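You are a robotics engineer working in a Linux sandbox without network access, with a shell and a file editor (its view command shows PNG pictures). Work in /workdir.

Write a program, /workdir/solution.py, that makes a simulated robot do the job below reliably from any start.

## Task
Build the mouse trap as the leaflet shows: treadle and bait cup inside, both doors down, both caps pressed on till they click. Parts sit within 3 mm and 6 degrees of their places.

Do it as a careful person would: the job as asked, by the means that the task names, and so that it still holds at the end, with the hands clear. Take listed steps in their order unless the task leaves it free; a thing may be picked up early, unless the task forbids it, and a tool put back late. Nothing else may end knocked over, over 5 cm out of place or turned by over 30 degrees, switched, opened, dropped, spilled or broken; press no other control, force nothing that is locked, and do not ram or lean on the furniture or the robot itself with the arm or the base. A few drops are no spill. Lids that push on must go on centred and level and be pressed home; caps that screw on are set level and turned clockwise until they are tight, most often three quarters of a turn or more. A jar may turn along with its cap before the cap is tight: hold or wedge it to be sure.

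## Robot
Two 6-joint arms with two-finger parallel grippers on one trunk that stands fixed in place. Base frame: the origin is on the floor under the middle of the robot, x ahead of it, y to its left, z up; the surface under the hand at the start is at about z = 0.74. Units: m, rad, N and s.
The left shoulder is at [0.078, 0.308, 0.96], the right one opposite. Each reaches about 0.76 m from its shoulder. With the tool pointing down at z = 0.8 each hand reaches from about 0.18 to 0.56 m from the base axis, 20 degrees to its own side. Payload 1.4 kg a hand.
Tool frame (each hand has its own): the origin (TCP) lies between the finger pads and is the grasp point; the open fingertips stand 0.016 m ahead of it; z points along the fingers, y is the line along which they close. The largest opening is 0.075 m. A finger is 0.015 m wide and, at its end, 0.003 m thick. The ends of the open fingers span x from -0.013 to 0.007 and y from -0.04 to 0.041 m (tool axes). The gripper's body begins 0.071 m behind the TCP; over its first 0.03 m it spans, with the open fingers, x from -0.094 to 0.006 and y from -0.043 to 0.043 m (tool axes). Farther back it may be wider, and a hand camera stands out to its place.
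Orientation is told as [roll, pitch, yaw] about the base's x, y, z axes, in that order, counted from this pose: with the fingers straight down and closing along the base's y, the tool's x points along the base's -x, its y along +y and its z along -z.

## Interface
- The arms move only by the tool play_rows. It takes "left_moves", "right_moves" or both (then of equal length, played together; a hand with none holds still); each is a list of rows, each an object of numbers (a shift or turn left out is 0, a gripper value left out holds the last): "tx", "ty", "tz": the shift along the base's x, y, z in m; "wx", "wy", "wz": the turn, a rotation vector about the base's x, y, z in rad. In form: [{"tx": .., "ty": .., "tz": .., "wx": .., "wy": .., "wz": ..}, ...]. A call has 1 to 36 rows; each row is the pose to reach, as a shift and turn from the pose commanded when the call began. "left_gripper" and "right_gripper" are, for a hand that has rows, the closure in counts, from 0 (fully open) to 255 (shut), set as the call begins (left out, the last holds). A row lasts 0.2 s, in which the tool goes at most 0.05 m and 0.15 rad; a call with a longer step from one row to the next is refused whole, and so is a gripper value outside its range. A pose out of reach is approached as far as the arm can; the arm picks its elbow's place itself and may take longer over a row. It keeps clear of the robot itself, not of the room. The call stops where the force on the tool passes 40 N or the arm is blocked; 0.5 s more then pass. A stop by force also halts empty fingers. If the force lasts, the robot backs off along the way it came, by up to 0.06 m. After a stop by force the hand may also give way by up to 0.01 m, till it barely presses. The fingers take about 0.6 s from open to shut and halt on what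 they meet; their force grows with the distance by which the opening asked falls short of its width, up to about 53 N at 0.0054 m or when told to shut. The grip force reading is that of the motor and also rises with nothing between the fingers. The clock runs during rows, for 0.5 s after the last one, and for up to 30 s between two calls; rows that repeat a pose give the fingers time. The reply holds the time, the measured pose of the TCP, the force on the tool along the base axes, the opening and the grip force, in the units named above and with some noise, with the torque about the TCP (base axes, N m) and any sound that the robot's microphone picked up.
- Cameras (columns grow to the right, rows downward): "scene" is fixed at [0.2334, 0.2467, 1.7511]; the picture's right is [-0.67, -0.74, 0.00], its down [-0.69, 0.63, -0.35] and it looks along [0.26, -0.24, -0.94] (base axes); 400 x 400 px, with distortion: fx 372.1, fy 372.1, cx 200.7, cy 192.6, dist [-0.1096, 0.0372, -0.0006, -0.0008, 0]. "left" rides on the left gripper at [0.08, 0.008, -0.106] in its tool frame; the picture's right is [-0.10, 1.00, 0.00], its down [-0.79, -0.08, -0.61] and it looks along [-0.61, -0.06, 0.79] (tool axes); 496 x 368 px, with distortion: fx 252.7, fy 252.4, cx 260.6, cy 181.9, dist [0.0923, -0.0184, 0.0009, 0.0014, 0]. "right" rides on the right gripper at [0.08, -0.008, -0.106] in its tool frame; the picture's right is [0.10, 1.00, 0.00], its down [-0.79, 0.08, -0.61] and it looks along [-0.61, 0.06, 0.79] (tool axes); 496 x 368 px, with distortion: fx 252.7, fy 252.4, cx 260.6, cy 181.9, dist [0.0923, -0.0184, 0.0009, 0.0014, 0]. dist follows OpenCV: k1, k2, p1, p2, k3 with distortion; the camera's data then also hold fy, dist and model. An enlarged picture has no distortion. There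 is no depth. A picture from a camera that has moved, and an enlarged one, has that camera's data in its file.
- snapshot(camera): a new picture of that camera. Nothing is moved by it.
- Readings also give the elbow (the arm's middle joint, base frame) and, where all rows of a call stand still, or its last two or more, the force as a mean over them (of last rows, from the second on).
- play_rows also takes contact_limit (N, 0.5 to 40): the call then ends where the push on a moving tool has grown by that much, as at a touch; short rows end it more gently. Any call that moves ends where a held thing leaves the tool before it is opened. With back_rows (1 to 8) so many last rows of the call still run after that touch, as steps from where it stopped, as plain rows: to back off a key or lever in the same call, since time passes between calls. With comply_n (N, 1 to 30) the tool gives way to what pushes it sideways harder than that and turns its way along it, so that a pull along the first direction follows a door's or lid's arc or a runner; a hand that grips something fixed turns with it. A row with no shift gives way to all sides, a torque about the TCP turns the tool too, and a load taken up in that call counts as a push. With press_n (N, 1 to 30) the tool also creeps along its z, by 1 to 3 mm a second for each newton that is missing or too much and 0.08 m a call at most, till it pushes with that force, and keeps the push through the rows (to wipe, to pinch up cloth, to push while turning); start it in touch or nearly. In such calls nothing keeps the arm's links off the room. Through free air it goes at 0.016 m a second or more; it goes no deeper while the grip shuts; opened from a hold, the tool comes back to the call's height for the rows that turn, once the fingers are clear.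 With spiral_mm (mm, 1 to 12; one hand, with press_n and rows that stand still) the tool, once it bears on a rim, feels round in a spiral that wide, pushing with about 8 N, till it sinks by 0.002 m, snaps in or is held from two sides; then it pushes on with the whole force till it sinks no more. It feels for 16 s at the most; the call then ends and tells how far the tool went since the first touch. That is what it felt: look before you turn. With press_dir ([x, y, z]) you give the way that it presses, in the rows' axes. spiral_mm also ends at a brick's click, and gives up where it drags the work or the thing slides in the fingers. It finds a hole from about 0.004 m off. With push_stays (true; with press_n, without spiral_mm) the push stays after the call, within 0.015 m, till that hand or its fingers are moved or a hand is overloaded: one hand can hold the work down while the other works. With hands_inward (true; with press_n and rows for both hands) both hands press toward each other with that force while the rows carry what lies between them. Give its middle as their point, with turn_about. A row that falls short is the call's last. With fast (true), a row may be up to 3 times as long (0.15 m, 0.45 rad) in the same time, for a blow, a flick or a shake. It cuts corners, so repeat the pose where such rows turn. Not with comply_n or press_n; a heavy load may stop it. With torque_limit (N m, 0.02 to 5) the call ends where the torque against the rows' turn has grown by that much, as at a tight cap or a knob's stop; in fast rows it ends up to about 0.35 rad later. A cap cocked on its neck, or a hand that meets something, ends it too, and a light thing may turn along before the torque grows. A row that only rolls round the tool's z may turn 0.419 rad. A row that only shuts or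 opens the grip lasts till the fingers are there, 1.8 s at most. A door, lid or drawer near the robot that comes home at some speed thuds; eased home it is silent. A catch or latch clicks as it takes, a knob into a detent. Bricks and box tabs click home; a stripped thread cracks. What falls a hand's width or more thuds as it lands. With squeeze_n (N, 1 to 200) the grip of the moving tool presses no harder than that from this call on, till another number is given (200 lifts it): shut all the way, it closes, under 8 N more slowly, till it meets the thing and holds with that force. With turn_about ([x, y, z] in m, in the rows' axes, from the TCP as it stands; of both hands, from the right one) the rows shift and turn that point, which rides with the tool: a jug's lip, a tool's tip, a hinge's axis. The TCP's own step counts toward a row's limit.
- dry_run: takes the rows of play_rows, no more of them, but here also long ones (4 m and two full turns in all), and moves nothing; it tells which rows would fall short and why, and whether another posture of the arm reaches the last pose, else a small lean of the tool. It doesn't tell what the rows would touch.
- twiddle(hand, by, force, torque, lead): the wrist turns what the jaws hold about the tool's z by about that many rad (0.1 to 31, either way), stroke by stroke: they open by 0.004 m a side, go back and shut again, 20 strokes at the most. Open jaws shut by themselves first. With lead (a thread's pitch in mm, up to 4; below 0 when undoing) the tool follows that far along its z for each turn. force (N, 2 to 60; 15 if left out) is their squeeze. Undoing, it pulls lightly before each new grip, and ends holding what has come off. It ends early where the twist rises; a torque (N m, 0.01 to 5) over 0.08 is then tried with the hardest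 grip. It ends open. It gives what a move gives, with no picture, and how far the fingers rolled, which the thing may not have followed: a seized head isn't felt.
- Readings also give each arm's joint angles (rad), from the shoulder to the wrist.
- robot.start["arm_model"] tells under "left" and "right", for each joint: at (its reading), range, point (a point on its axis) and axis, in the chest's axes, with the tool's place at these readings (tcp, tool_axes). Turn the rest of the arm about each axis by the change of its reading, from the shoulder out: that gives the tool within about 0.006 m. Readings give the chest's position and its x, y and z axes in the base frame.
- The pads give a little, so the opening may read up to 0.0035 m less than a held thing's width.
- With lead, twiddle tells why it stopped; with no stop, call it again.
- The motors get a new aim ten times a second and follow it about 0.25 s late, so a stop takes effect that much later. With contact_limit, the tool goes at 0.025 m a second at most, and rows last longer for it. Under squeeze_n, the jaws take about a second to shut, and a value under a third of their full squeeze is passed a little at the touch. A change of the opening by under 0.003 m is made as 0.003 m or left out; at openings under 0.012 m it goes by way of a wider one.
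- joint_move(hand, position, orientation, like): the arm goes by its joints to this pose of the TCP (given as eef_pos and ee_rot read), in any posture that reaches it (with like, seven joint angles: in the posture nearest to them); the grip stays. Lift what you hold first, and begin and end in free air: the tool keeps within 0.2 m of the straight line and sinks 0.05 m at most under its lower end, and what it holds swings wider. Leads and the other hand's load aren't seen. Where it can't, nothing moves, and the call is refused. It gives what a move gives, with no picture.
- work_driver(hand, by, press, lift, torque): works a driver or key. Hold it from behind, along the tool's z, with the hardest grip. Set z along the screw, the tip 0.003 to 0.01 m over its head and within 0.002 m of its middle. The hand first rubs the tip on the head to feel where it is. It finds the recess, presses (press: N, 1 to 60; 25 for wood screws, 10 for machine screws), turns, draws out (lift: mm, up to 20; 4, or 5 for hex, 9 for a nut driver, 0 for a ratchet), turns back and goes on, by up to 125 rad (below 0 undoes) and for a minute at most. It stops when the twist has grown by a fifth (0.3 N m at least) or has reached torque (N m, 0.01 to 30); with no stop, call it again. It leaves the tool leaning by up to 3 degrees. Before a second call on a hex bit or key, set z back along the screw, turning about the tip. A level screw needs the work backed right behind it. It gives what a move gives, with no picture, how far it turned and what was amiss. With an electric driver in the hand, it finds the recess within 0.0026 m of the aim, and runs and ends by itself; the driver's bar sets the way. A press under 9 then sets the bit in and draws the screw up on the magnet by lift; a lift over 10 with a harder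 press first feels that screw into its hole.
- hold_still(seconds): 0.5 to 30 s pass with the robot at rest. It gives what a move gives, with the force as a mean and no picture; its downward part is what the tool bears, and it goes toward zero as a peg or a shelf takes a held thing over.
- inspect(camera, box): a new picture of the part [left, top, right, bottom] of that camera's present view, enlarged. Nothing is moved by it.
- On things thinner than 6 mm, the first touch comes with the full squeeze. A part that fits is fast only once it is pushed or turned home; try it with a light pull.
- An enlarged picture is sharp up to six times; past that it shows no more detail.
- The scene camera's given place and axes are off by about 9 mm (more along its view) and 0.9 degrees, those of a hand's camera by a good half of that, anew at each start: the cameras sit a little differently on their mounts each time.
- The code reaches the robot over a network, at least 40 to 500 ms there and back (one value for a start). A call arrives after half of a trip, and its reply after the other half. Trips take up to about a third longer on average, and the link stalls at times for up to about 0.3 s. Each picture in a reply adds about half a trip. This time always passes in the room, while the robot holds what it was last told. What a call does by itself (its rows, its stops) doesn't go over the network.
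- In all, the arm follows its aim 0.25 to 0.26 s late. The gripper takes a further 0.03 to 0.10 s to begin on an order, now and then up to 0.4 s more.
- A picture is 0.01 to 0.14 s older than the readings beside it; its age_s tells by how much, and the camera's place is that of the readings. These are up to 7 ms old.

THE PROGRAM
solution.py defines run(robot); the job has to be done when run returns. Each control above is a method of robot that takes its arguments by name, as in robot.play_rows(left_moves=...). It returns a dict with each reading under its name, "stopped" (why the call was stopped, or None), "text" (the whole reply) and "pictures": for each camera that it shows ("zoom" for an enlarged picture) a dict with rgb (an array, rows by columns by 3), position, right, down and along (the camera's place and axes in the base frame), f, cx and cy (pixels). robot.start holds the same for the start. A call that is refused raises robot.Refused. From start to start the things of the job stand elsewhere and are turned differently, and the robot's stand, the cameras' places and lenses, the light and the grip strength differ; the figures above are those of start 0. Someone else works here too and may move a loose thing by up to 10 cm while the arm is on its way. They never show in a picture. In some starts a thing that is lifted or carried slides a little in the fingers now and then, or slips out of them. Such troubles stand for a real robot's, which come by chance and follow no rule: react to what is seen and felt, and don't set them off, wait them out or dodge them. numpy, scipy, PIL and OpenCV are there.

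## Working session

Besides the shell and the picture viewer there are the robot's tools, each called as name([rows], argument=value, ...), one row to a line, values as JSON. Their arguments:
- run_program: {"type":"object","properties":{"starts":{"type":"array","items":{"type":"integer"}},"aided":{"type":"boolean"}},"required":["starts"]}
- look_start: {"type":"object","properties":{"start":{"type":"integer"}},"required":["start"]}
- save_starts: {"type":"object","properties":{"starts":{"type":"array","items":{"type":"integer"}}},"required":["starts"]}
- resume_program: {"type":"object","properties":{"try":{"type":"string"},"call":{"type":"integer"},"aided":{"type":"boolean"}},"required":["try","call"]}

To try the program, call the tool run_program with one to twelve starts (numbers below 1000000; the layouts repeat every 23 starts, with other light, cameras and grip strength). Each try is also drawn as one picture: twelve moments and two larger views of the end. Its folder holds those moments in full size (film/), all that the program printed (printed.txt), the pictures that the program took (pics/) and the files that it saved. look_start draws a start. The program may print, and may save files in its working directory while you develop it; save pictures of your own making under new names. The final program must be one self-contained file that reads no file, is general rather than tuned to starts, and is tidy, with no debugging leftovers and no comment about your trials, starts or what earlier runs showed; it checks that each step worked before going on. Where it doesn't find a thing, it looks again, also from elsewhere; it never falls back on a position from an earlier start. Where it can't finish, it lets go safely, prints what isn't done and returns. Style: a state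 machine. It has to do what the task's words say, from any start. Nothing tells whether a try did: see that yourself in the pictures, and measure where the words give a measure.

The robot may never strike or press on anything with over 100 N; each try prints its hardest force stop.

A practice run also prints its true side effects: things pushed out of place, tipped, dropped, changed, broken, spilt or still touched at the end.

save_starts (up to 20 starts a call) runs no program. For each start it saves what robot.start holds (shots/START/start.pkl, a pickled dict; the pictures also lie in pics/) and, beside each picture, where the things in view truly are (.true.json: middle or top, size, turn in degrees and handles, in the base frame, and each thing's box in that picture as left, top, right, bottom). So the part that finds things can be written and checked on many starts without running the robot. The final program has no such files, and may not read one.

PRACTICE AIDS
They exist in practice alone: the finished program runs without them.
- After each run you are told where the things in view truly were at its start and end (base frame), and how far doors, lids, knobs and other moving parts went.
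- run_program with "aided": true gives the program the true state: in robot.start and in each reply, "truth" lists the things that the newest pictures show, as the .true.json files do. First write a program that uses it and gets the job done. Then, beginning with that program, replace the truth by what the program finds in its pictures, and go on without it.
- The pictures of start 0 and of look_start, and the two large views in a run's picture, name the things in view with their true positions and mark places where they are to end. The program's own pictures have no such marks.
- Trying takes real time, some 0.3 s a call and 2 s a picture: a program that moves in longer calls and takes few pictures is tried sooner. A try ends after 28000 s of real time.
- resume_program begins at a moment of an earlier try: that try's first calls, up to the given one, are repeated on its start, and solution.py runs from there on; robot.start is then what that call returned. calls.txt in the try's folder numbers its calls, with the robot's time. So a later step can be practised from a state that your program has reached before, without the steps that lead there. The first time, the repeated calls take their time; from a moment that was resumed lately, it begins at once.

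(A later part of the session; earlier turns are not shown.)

run_program(starts=[202,204,210,211,212])

```text
start 202: the program ran to its end; ended at 1315 s after 863 calls; force stops 0; side effects: none; picture: runs/042_start202/film.png
truly, at the start (base frame, m): trap board middle [0.576, -0.159, 0.784], turned 58.0 degrees; trap treadle middle [0.449, -0.041, 0.754], turned -75.0 degrees; bait cup middle [0.408, -0.392, 0.752], turned 106.0 degrees; mesh tunnel middle [0.738, -0.033, 0.77], turned 101.0 degrees; carrying handle middle [0.312, -0.279, 0.759], turned 46.0 degrees; door guide middle [0.611, 0.054, 0.779], turned -117.0 degrees; drop door middle [0.289, -0.432, 0.797], turned -135.0 degrees; door guide middle [0.52, 0.009, 0.779], turned -168.0 degrees; drop door middle [0.25, -0.472, 0.797], turned -135.0 degrees; push cap middle [0.398, -0.316, 0.748], turned 49.0 degrees; push cap middle [0.431, -0.152, 0.748], turned 124.0 degrees; mouse trap leaflet middle [0.66, -0.376, 0.873], turned -134.0 degrees
truly, at the end (base frame, m): trap board middle [0.331, -0.243, 0.784], turned 28.0 degrees; trap treadle middle [0.311, -0.255, 0.768], turned 28.0 degrees; bait cup middle [0.364, -0.226, 0.766], turned 132.0 degrees; mesh tunnel middle [0.332, -0.244, 0.784], turned 28.0 degrees; carrying handle middle [0.331, -0.243, 0.833], turned 28.0 degrees; door guide middle [0.4, -0.207, 0.793], turned -152.0 degrees; drop door middle [0.262, -0.281, 0.805], turned -152.0 degrees; door guide middle [0.261, -0.281, 0.793], turned 28.0 degrees; drop door middle [0.401, -0.207, 0.805], turned -152.0 degrees; push cap middle [0.311, -0.205, 0.827], turned 152.0 degrees; push cap middle [0.351, -0.282, 0.827], turned 76.0 degrees
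The trap is built.

start 204: the program ran to its end; ended at 1004 s after 672 calls; force stops 0; side effects: none; picture: runs/042_start204/film.png
truly, at the start (base frame, m): trap board middle [0.496, 0.094, 0.784], turned -71.0 degrees; trap treadle middle [0.372, 0.262, 0.754], turned -99.0 degrees; bait cup middle [0.488, 0.275, 0.752], turned -83.0 degrees; mesh tunnel middle [0.582, 0.338, 0.77], turned -81.0 degrees; carrying handle middle [0.494, -0.316, 0.759], turned -31.0 degrees; door guide middle [0.548, 0.508, 0.779], turned -83.0 degrees; drop door middle [0.56, -0.151, 0.797], turned -90.0 degrees; door guide middle [0.434, 0.419, 0.779], turned -119.0 degrees; drop door middle [0.56, -0.207, 0.797], turned -90.0 degrees; push cap middle [0.378, 0.153, 0.748], turned -129.0 degrees; push cap middle [0.53, -0.105, 0.748], turned 134.0 degrees
truly, at the end (base frame, m): trap board middle [0.399, -0.021, 0.784], turned -86.0 degrees; trap treadle middle [0.398, 0.002, 0.768], turned -86.0 degrees; bait cup middle [0.402, -0.059, 0.766], turned -138.0 degrees; mesh tunnel middle [0.4, -0.02, 0.784], turned -85.0 degrees; carrying handle middle [0.399, -0.021, 0.833], turned 94.0 degrees; door guide middle [0.406, -0.1, 0.793], turned -85.0 degrees; drop door middle [0.394, 0.058, 0.805], turned -85.0 degrees; door guide middle [0.394, 0.057, 0.793], turned -85.0 degrees; drop door middle [0.407, -0.099, 0.805], turned -85.0 degrees; push cap middle [0.356, -0.024, 0.827], turned -110.0 degrees; push cap middle [0.442, -0.018, 0.827], turned 93.0 degrees
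The trap is built.

start 210: the program ran to its end; ended at 1045 s after 714 calls; force stops 0; side effects: none; picture: runs/042_start210/film.png
truly, at the start (base frame, m): trap board middle [0.565, 0.14, 0.784], turned 91.0 degrees; trap treadle middle [0.508, -0.081, 0.754], turned -98.0 degrees; bait cup middle [0.375, 0.313, 0.752], turned 7.0 degrees; mesh tunnel middle [0.516, 0.342, 0.77], turned -6.0 degrees; carrying handle middle [0.323, -0.15, 0.759], turned 126.0 degrees; door guide middle [0.347, 0.404, 0.779], turned -54.0 degrees; drop door middle [0.51, -0.201, 0.797], turned -90.0 degrees; door guide middle [0.33, 0.254, 0.779], turned -96.0 degrees; drop door middle [0.51, -0.257, 0.797], turned -90.0 degrees; push cap middle [0.444, -0.117, 0.748], turned 127.0 degrees; push cap middle [0.333, -0.039, 0.748], turned -16.0 degrees
truly, at the end (base frame, m): trap board middle [0.376, 0.015, 0.784], turned 79.0 degrees; trap treadle middle [0.373, -0.008, 0.768], turned 79.0 degrees; bait cup middle [0.384, 0.053, 0.766], turned -65.0 degrees; mesh tunnel middle [0.377, 0.016, 0.784], turned -101.0 degrees; carrying handle middle [0.377, 0.014, 0.833], turned 79.0 degrees; door guide middle [0.362, -0.062, 0.793], turned -100.0 degrees; drop door middle [0.363, -0.062, 0.805], turned -100.0 degrees; door guide middle [0.391, 0.093, 0.793], turned -101.0 degrees; drop door middle [0.391, 0.092, 0.805], turned -100.0 degrees; push cap middle [0.418, 0.007, 0.827], turned 121.0 degrees; push cap middle [0.334, 0.023, 0.827], turned -56.0 degrees
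carry: the board has slipped out of the fingers
The trap is built.

start 211: the program ran to its end; ended at 906 s after 629 calls; force stops 0; side effects: none; picture: runs/042_start211/film.png
truly, at the start (base frame, m): trap board middle [0.436, -0.109, 0.784], turned 84.0 degrees; trap treadle middle [0.411, 0.1, 0.754], turned 48.0 degrees; bait cup middle [0.427, 0.211, 0.752], turned 170.0 degrees; mesh tunnel middle [0.749, 0.229, 0.77], turned 153.0 degrees; carrying handle middle [0.711, -0.396, 0.759], turned 26.0 degrees; door guide middle [0.499, 0.306, 0.779], turned -113.0 degrees; drop door middle [0.56, -0.351, 0.797], turned -90.0 degrees; door guide middle [0.534, 0.121, 0.779], turned -113.0 degrees; drop door middle [0.56, -0.407, 0.797], turned -90.0 degrees; push cap middle [0.44, -0.256, 0.748], turned -60.0 degrees; push cap middle [0.356, -0.304, 0.748], turned -29.0 degrees
truly, at the end (base frame, m): trap board middle [0.437, -0.109, 0.784], turned 84.0 degrees; trap treadle middle [0.435, -0.133, 0.768], turned 84.0 degrees; bait cup middle [0.441, -0.072, 0.766], turned 134.0 degrees; mesh tunnel middle [0.437, -0.109, 0.784], turned 84.0 degrees; carrying handle middle [0.436, -0.109, 0.833], turned 84.0 degrees; door guide middle [0.445, -0.031, 0.793], turned -96.0 degrees; drop door middle [0.427, -0.187, 0.805], turned -96.0 degrees; door guide middle [0.428, -0.188, 0.793], turned -96.0 degrees; drop door middle [0.446, -0.031, 0.805], turned -96.0 degrees; push cap middle [0.479, -0.114, 0.827], turned -35.0 degrees; push cap middle [0.394, -0.105, 0.827], turned -18.0 degrees
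The trap is built.

start 212: the program ran to its end; ended at 1025 s after 664 calls; force stops 0; side effects: none; picture: runs/042_start212/film.png
truly, at the start (base frame, m): trap board middle [0.538, 0.047, 0.784], turned -73.0 degrees; trap treadle middle [0.362, 0.144, 0.754], turned 46.0 degrees; bait cup middle [0.406, 0.232, 0.752], turned 33.0 degrees; mesh tunnel middle [0.502, 0.316, 0.77], turned 121.0 degrees; carrying handle middle [0.404, -0.016, 0.759], turned 24.0 degrees; door guide middle [0.43, 0.464, 0.779], turned -93.0 degrees; drop door middle [0.51, -0.201, 0.797], turned -90.0 degrees; door guide middle [0.322, 0.245, 0.779], turned -97.0 degrees; drop door middle [0.51, -0.257, 0.797], turned -90.0 degrees; push cap middle [0.367, 0.062, 0.748], turned 164.0 degrees; push cap middle [0.4, -0.238, 0.748], turned 30.0 degrees
truly, at the end (base frame, m): trap board middle [0.375, -0.085, 0.784], turned -103.0 degrees; trap treadle middle [0.381, -0.062, 0.768], turned -103.0 degrees; bait cup middle [0.367, -0.122, 0.766], turned -7.0 degrees; mesh tunnel middle [0.375, -0.084, 0.784], turned 77.0 degrees; carrying handle middle [0.375, -0.085, 0.833], turned -103.0 degrees; door guide middle [0.358, -0.161, 0.793], turned -103.0 degrees; drop door middle [0.358, -0.162, 0.805], turned -103.0 degrees; door guide middle [0.394, -0.008, 0.793], turned -103.0 degrees; drop door middle [0.394, -0.009, 0.805], turned -103.0 degrees; push cap middle [0.333, -0.075, 0.827], turned 122.0 degrees; push cap middle [0.417, -0.095, 0.827], turned 35.0 degrees
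The trap is built.
```

```bash
cd /workdir; cmp solution.py runs/042_start212/solution.py && echo same; stat -c '%y %n' runs/042_start*/film.png; cat > dev/t54.py <<'EOF'
import numpy as np
# board x,y,yaw ; parts: name,x,y,z,yaw (true end states of run 042)
R={202:((.331,-.243,28),[('treadle',.311,-.255,28),('cup',.364,-.226,None),('tunnel',.332,-.244,28),('handle',.331,-.243,28),('guide',.4,-.207,-152),('door',.262,-.281,-152),('guide',.261,-.281,28),('door',.401,-.207,-152),('cap',.311,-.205,None),('cap',.351,-.282,None)]),
204:((.399,-.021,-86),[('treadle',.398,.002,-86),('cup',.402,-.059,None),('tunnel',.4,-.02,-85),('handle',.399,-.021,94),('guide',.406,-.1,-85),('door',.394,.058,-85),('guide',.394,.057,-85),('door',.407,-.099,-85),('cap',.356,-.024,None),('cap',.442,-.018,None)]),
210:((.376,.015,79),[('treadle',.373,-.008,79),('cup',.384,.053,None),('tunnel',.377,.016,-101),('handle',.377,.014,79),('guide',.362,-.062,-100),('door',.363,-.062,-100),('guide',.391,.093,-101),('door',.391,.092,-100),('cap',.418,.007,None),('cap',.334,.023,None)]),
211:((.437,-.109,84),[('treadle',.435,-.133,84),('cup',.441,-.072,None),('tunnel',.437,-.109,84),('handle',.436,-.109,84),('guide',.445,-.031,-96),('door',.427,-.187,-96),('guide',.428,-.188,-96),('door',.446,-.031,-96),('cap',.479,-.114,None),('cap',.394,-.105,None)]),
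212:((.375,-.085,-103),[('treadle',.381,-.062,-103),('cup',.367,-.122,None),('tunnel',.375,-.084,77),('handle',.375,-.085,-103),('guide',.358,-.161,-103),('door',.358,-.162,-103),('guide',.394,-.008,-103),('door',.394,-.009,-103),('cap',.333,-.075,None),('cap',.417,-.095,None)])}
S={'treadle':[(-23,0)],'cup':[(38,0)],'tunnel':[(0,0)],'handle':[(0,0)],'guide':[(79,0),(-79,0)],'door':[(79,0),(-79,0)],'cap':[(0,43),(0,-43)]}
for s,((bx,by,a),P) in R.items():
    c,n=np.cos(np.radians(a)),np.sin(np.radians(a))
    d=[min(np.hypot(1e3*(c*(x-bx)+n*(y-by))-u,1e3*(-n*(x-bx)+c*(y-by))-v) for u,v in S[k]) for k,x,y,w in P]
    print(s,'worst mm %.1f'%max(d),'worst deg',max(abs((w-a+90)%180-90) for k,x,y,w in P if w is not None))
EOF
python dev/t54.py
```

```text
same
1970-01-01 00:00:00.000000000 +0000 runs/042_start202/film.png
1970-01-01 00:00:00.000000000 +0000 runs/042_start204/film.png
1970-01-01 00:00:00.000000000 +0000 runs/042_start210/film.png
1970-01-01 00:00:00.000000000 +0000 runs/042_start211/film.png
1970-01-01 00:00:00.000000000 +0000 runs/042_start212/film.png
202 worst mm 1.4 worst deg 0
204 worst mm 2.6 worst deg 1
210 worst mm 2.1 worst deg 1
211 worst mm 1.8 worst deg 0
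212 worst mm 1.6 worst deg 0
```

View /workdir/runs/042_start210/film.png

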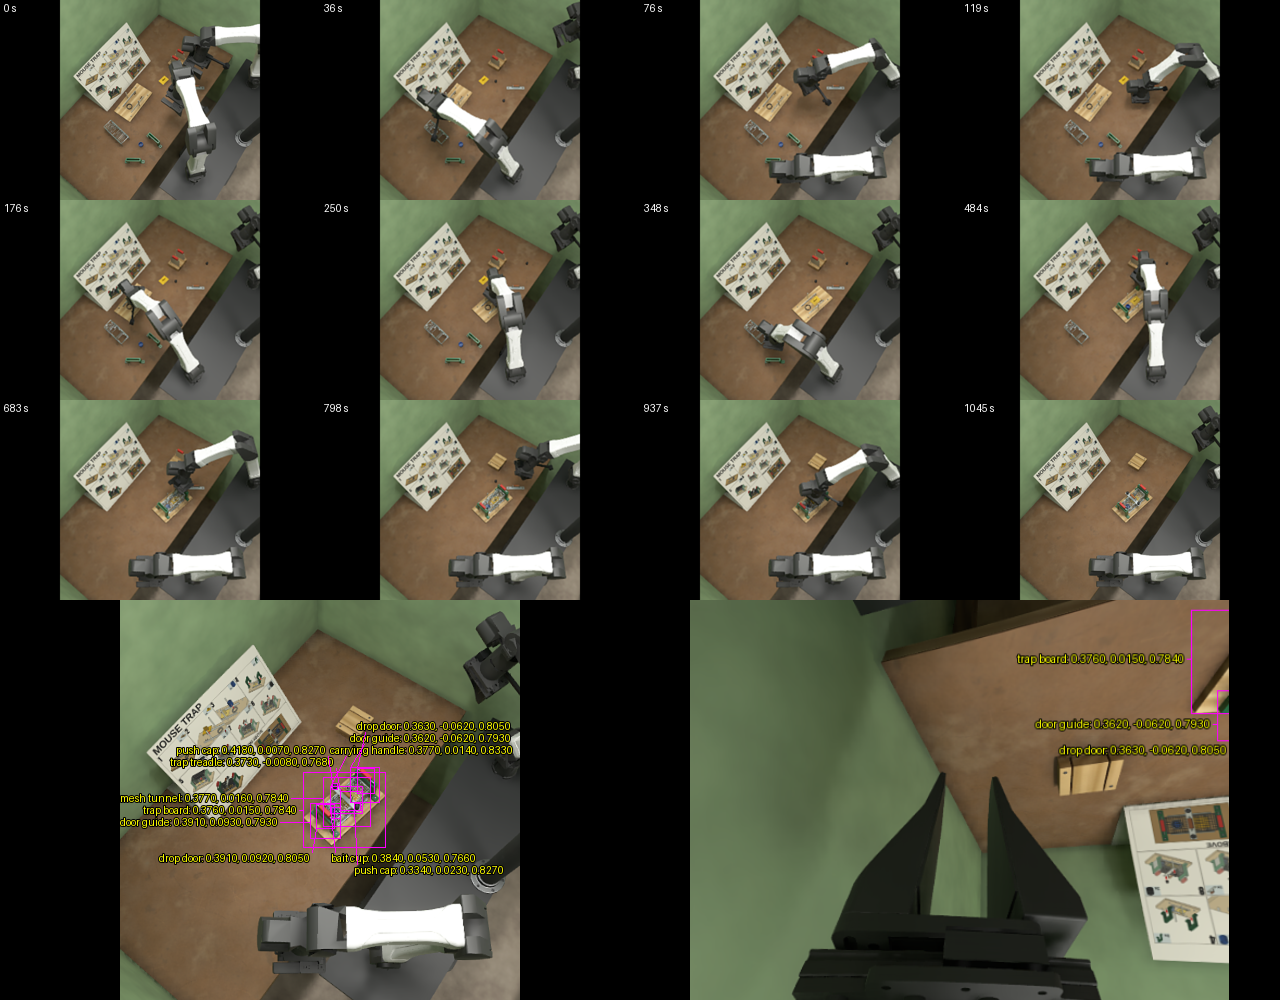

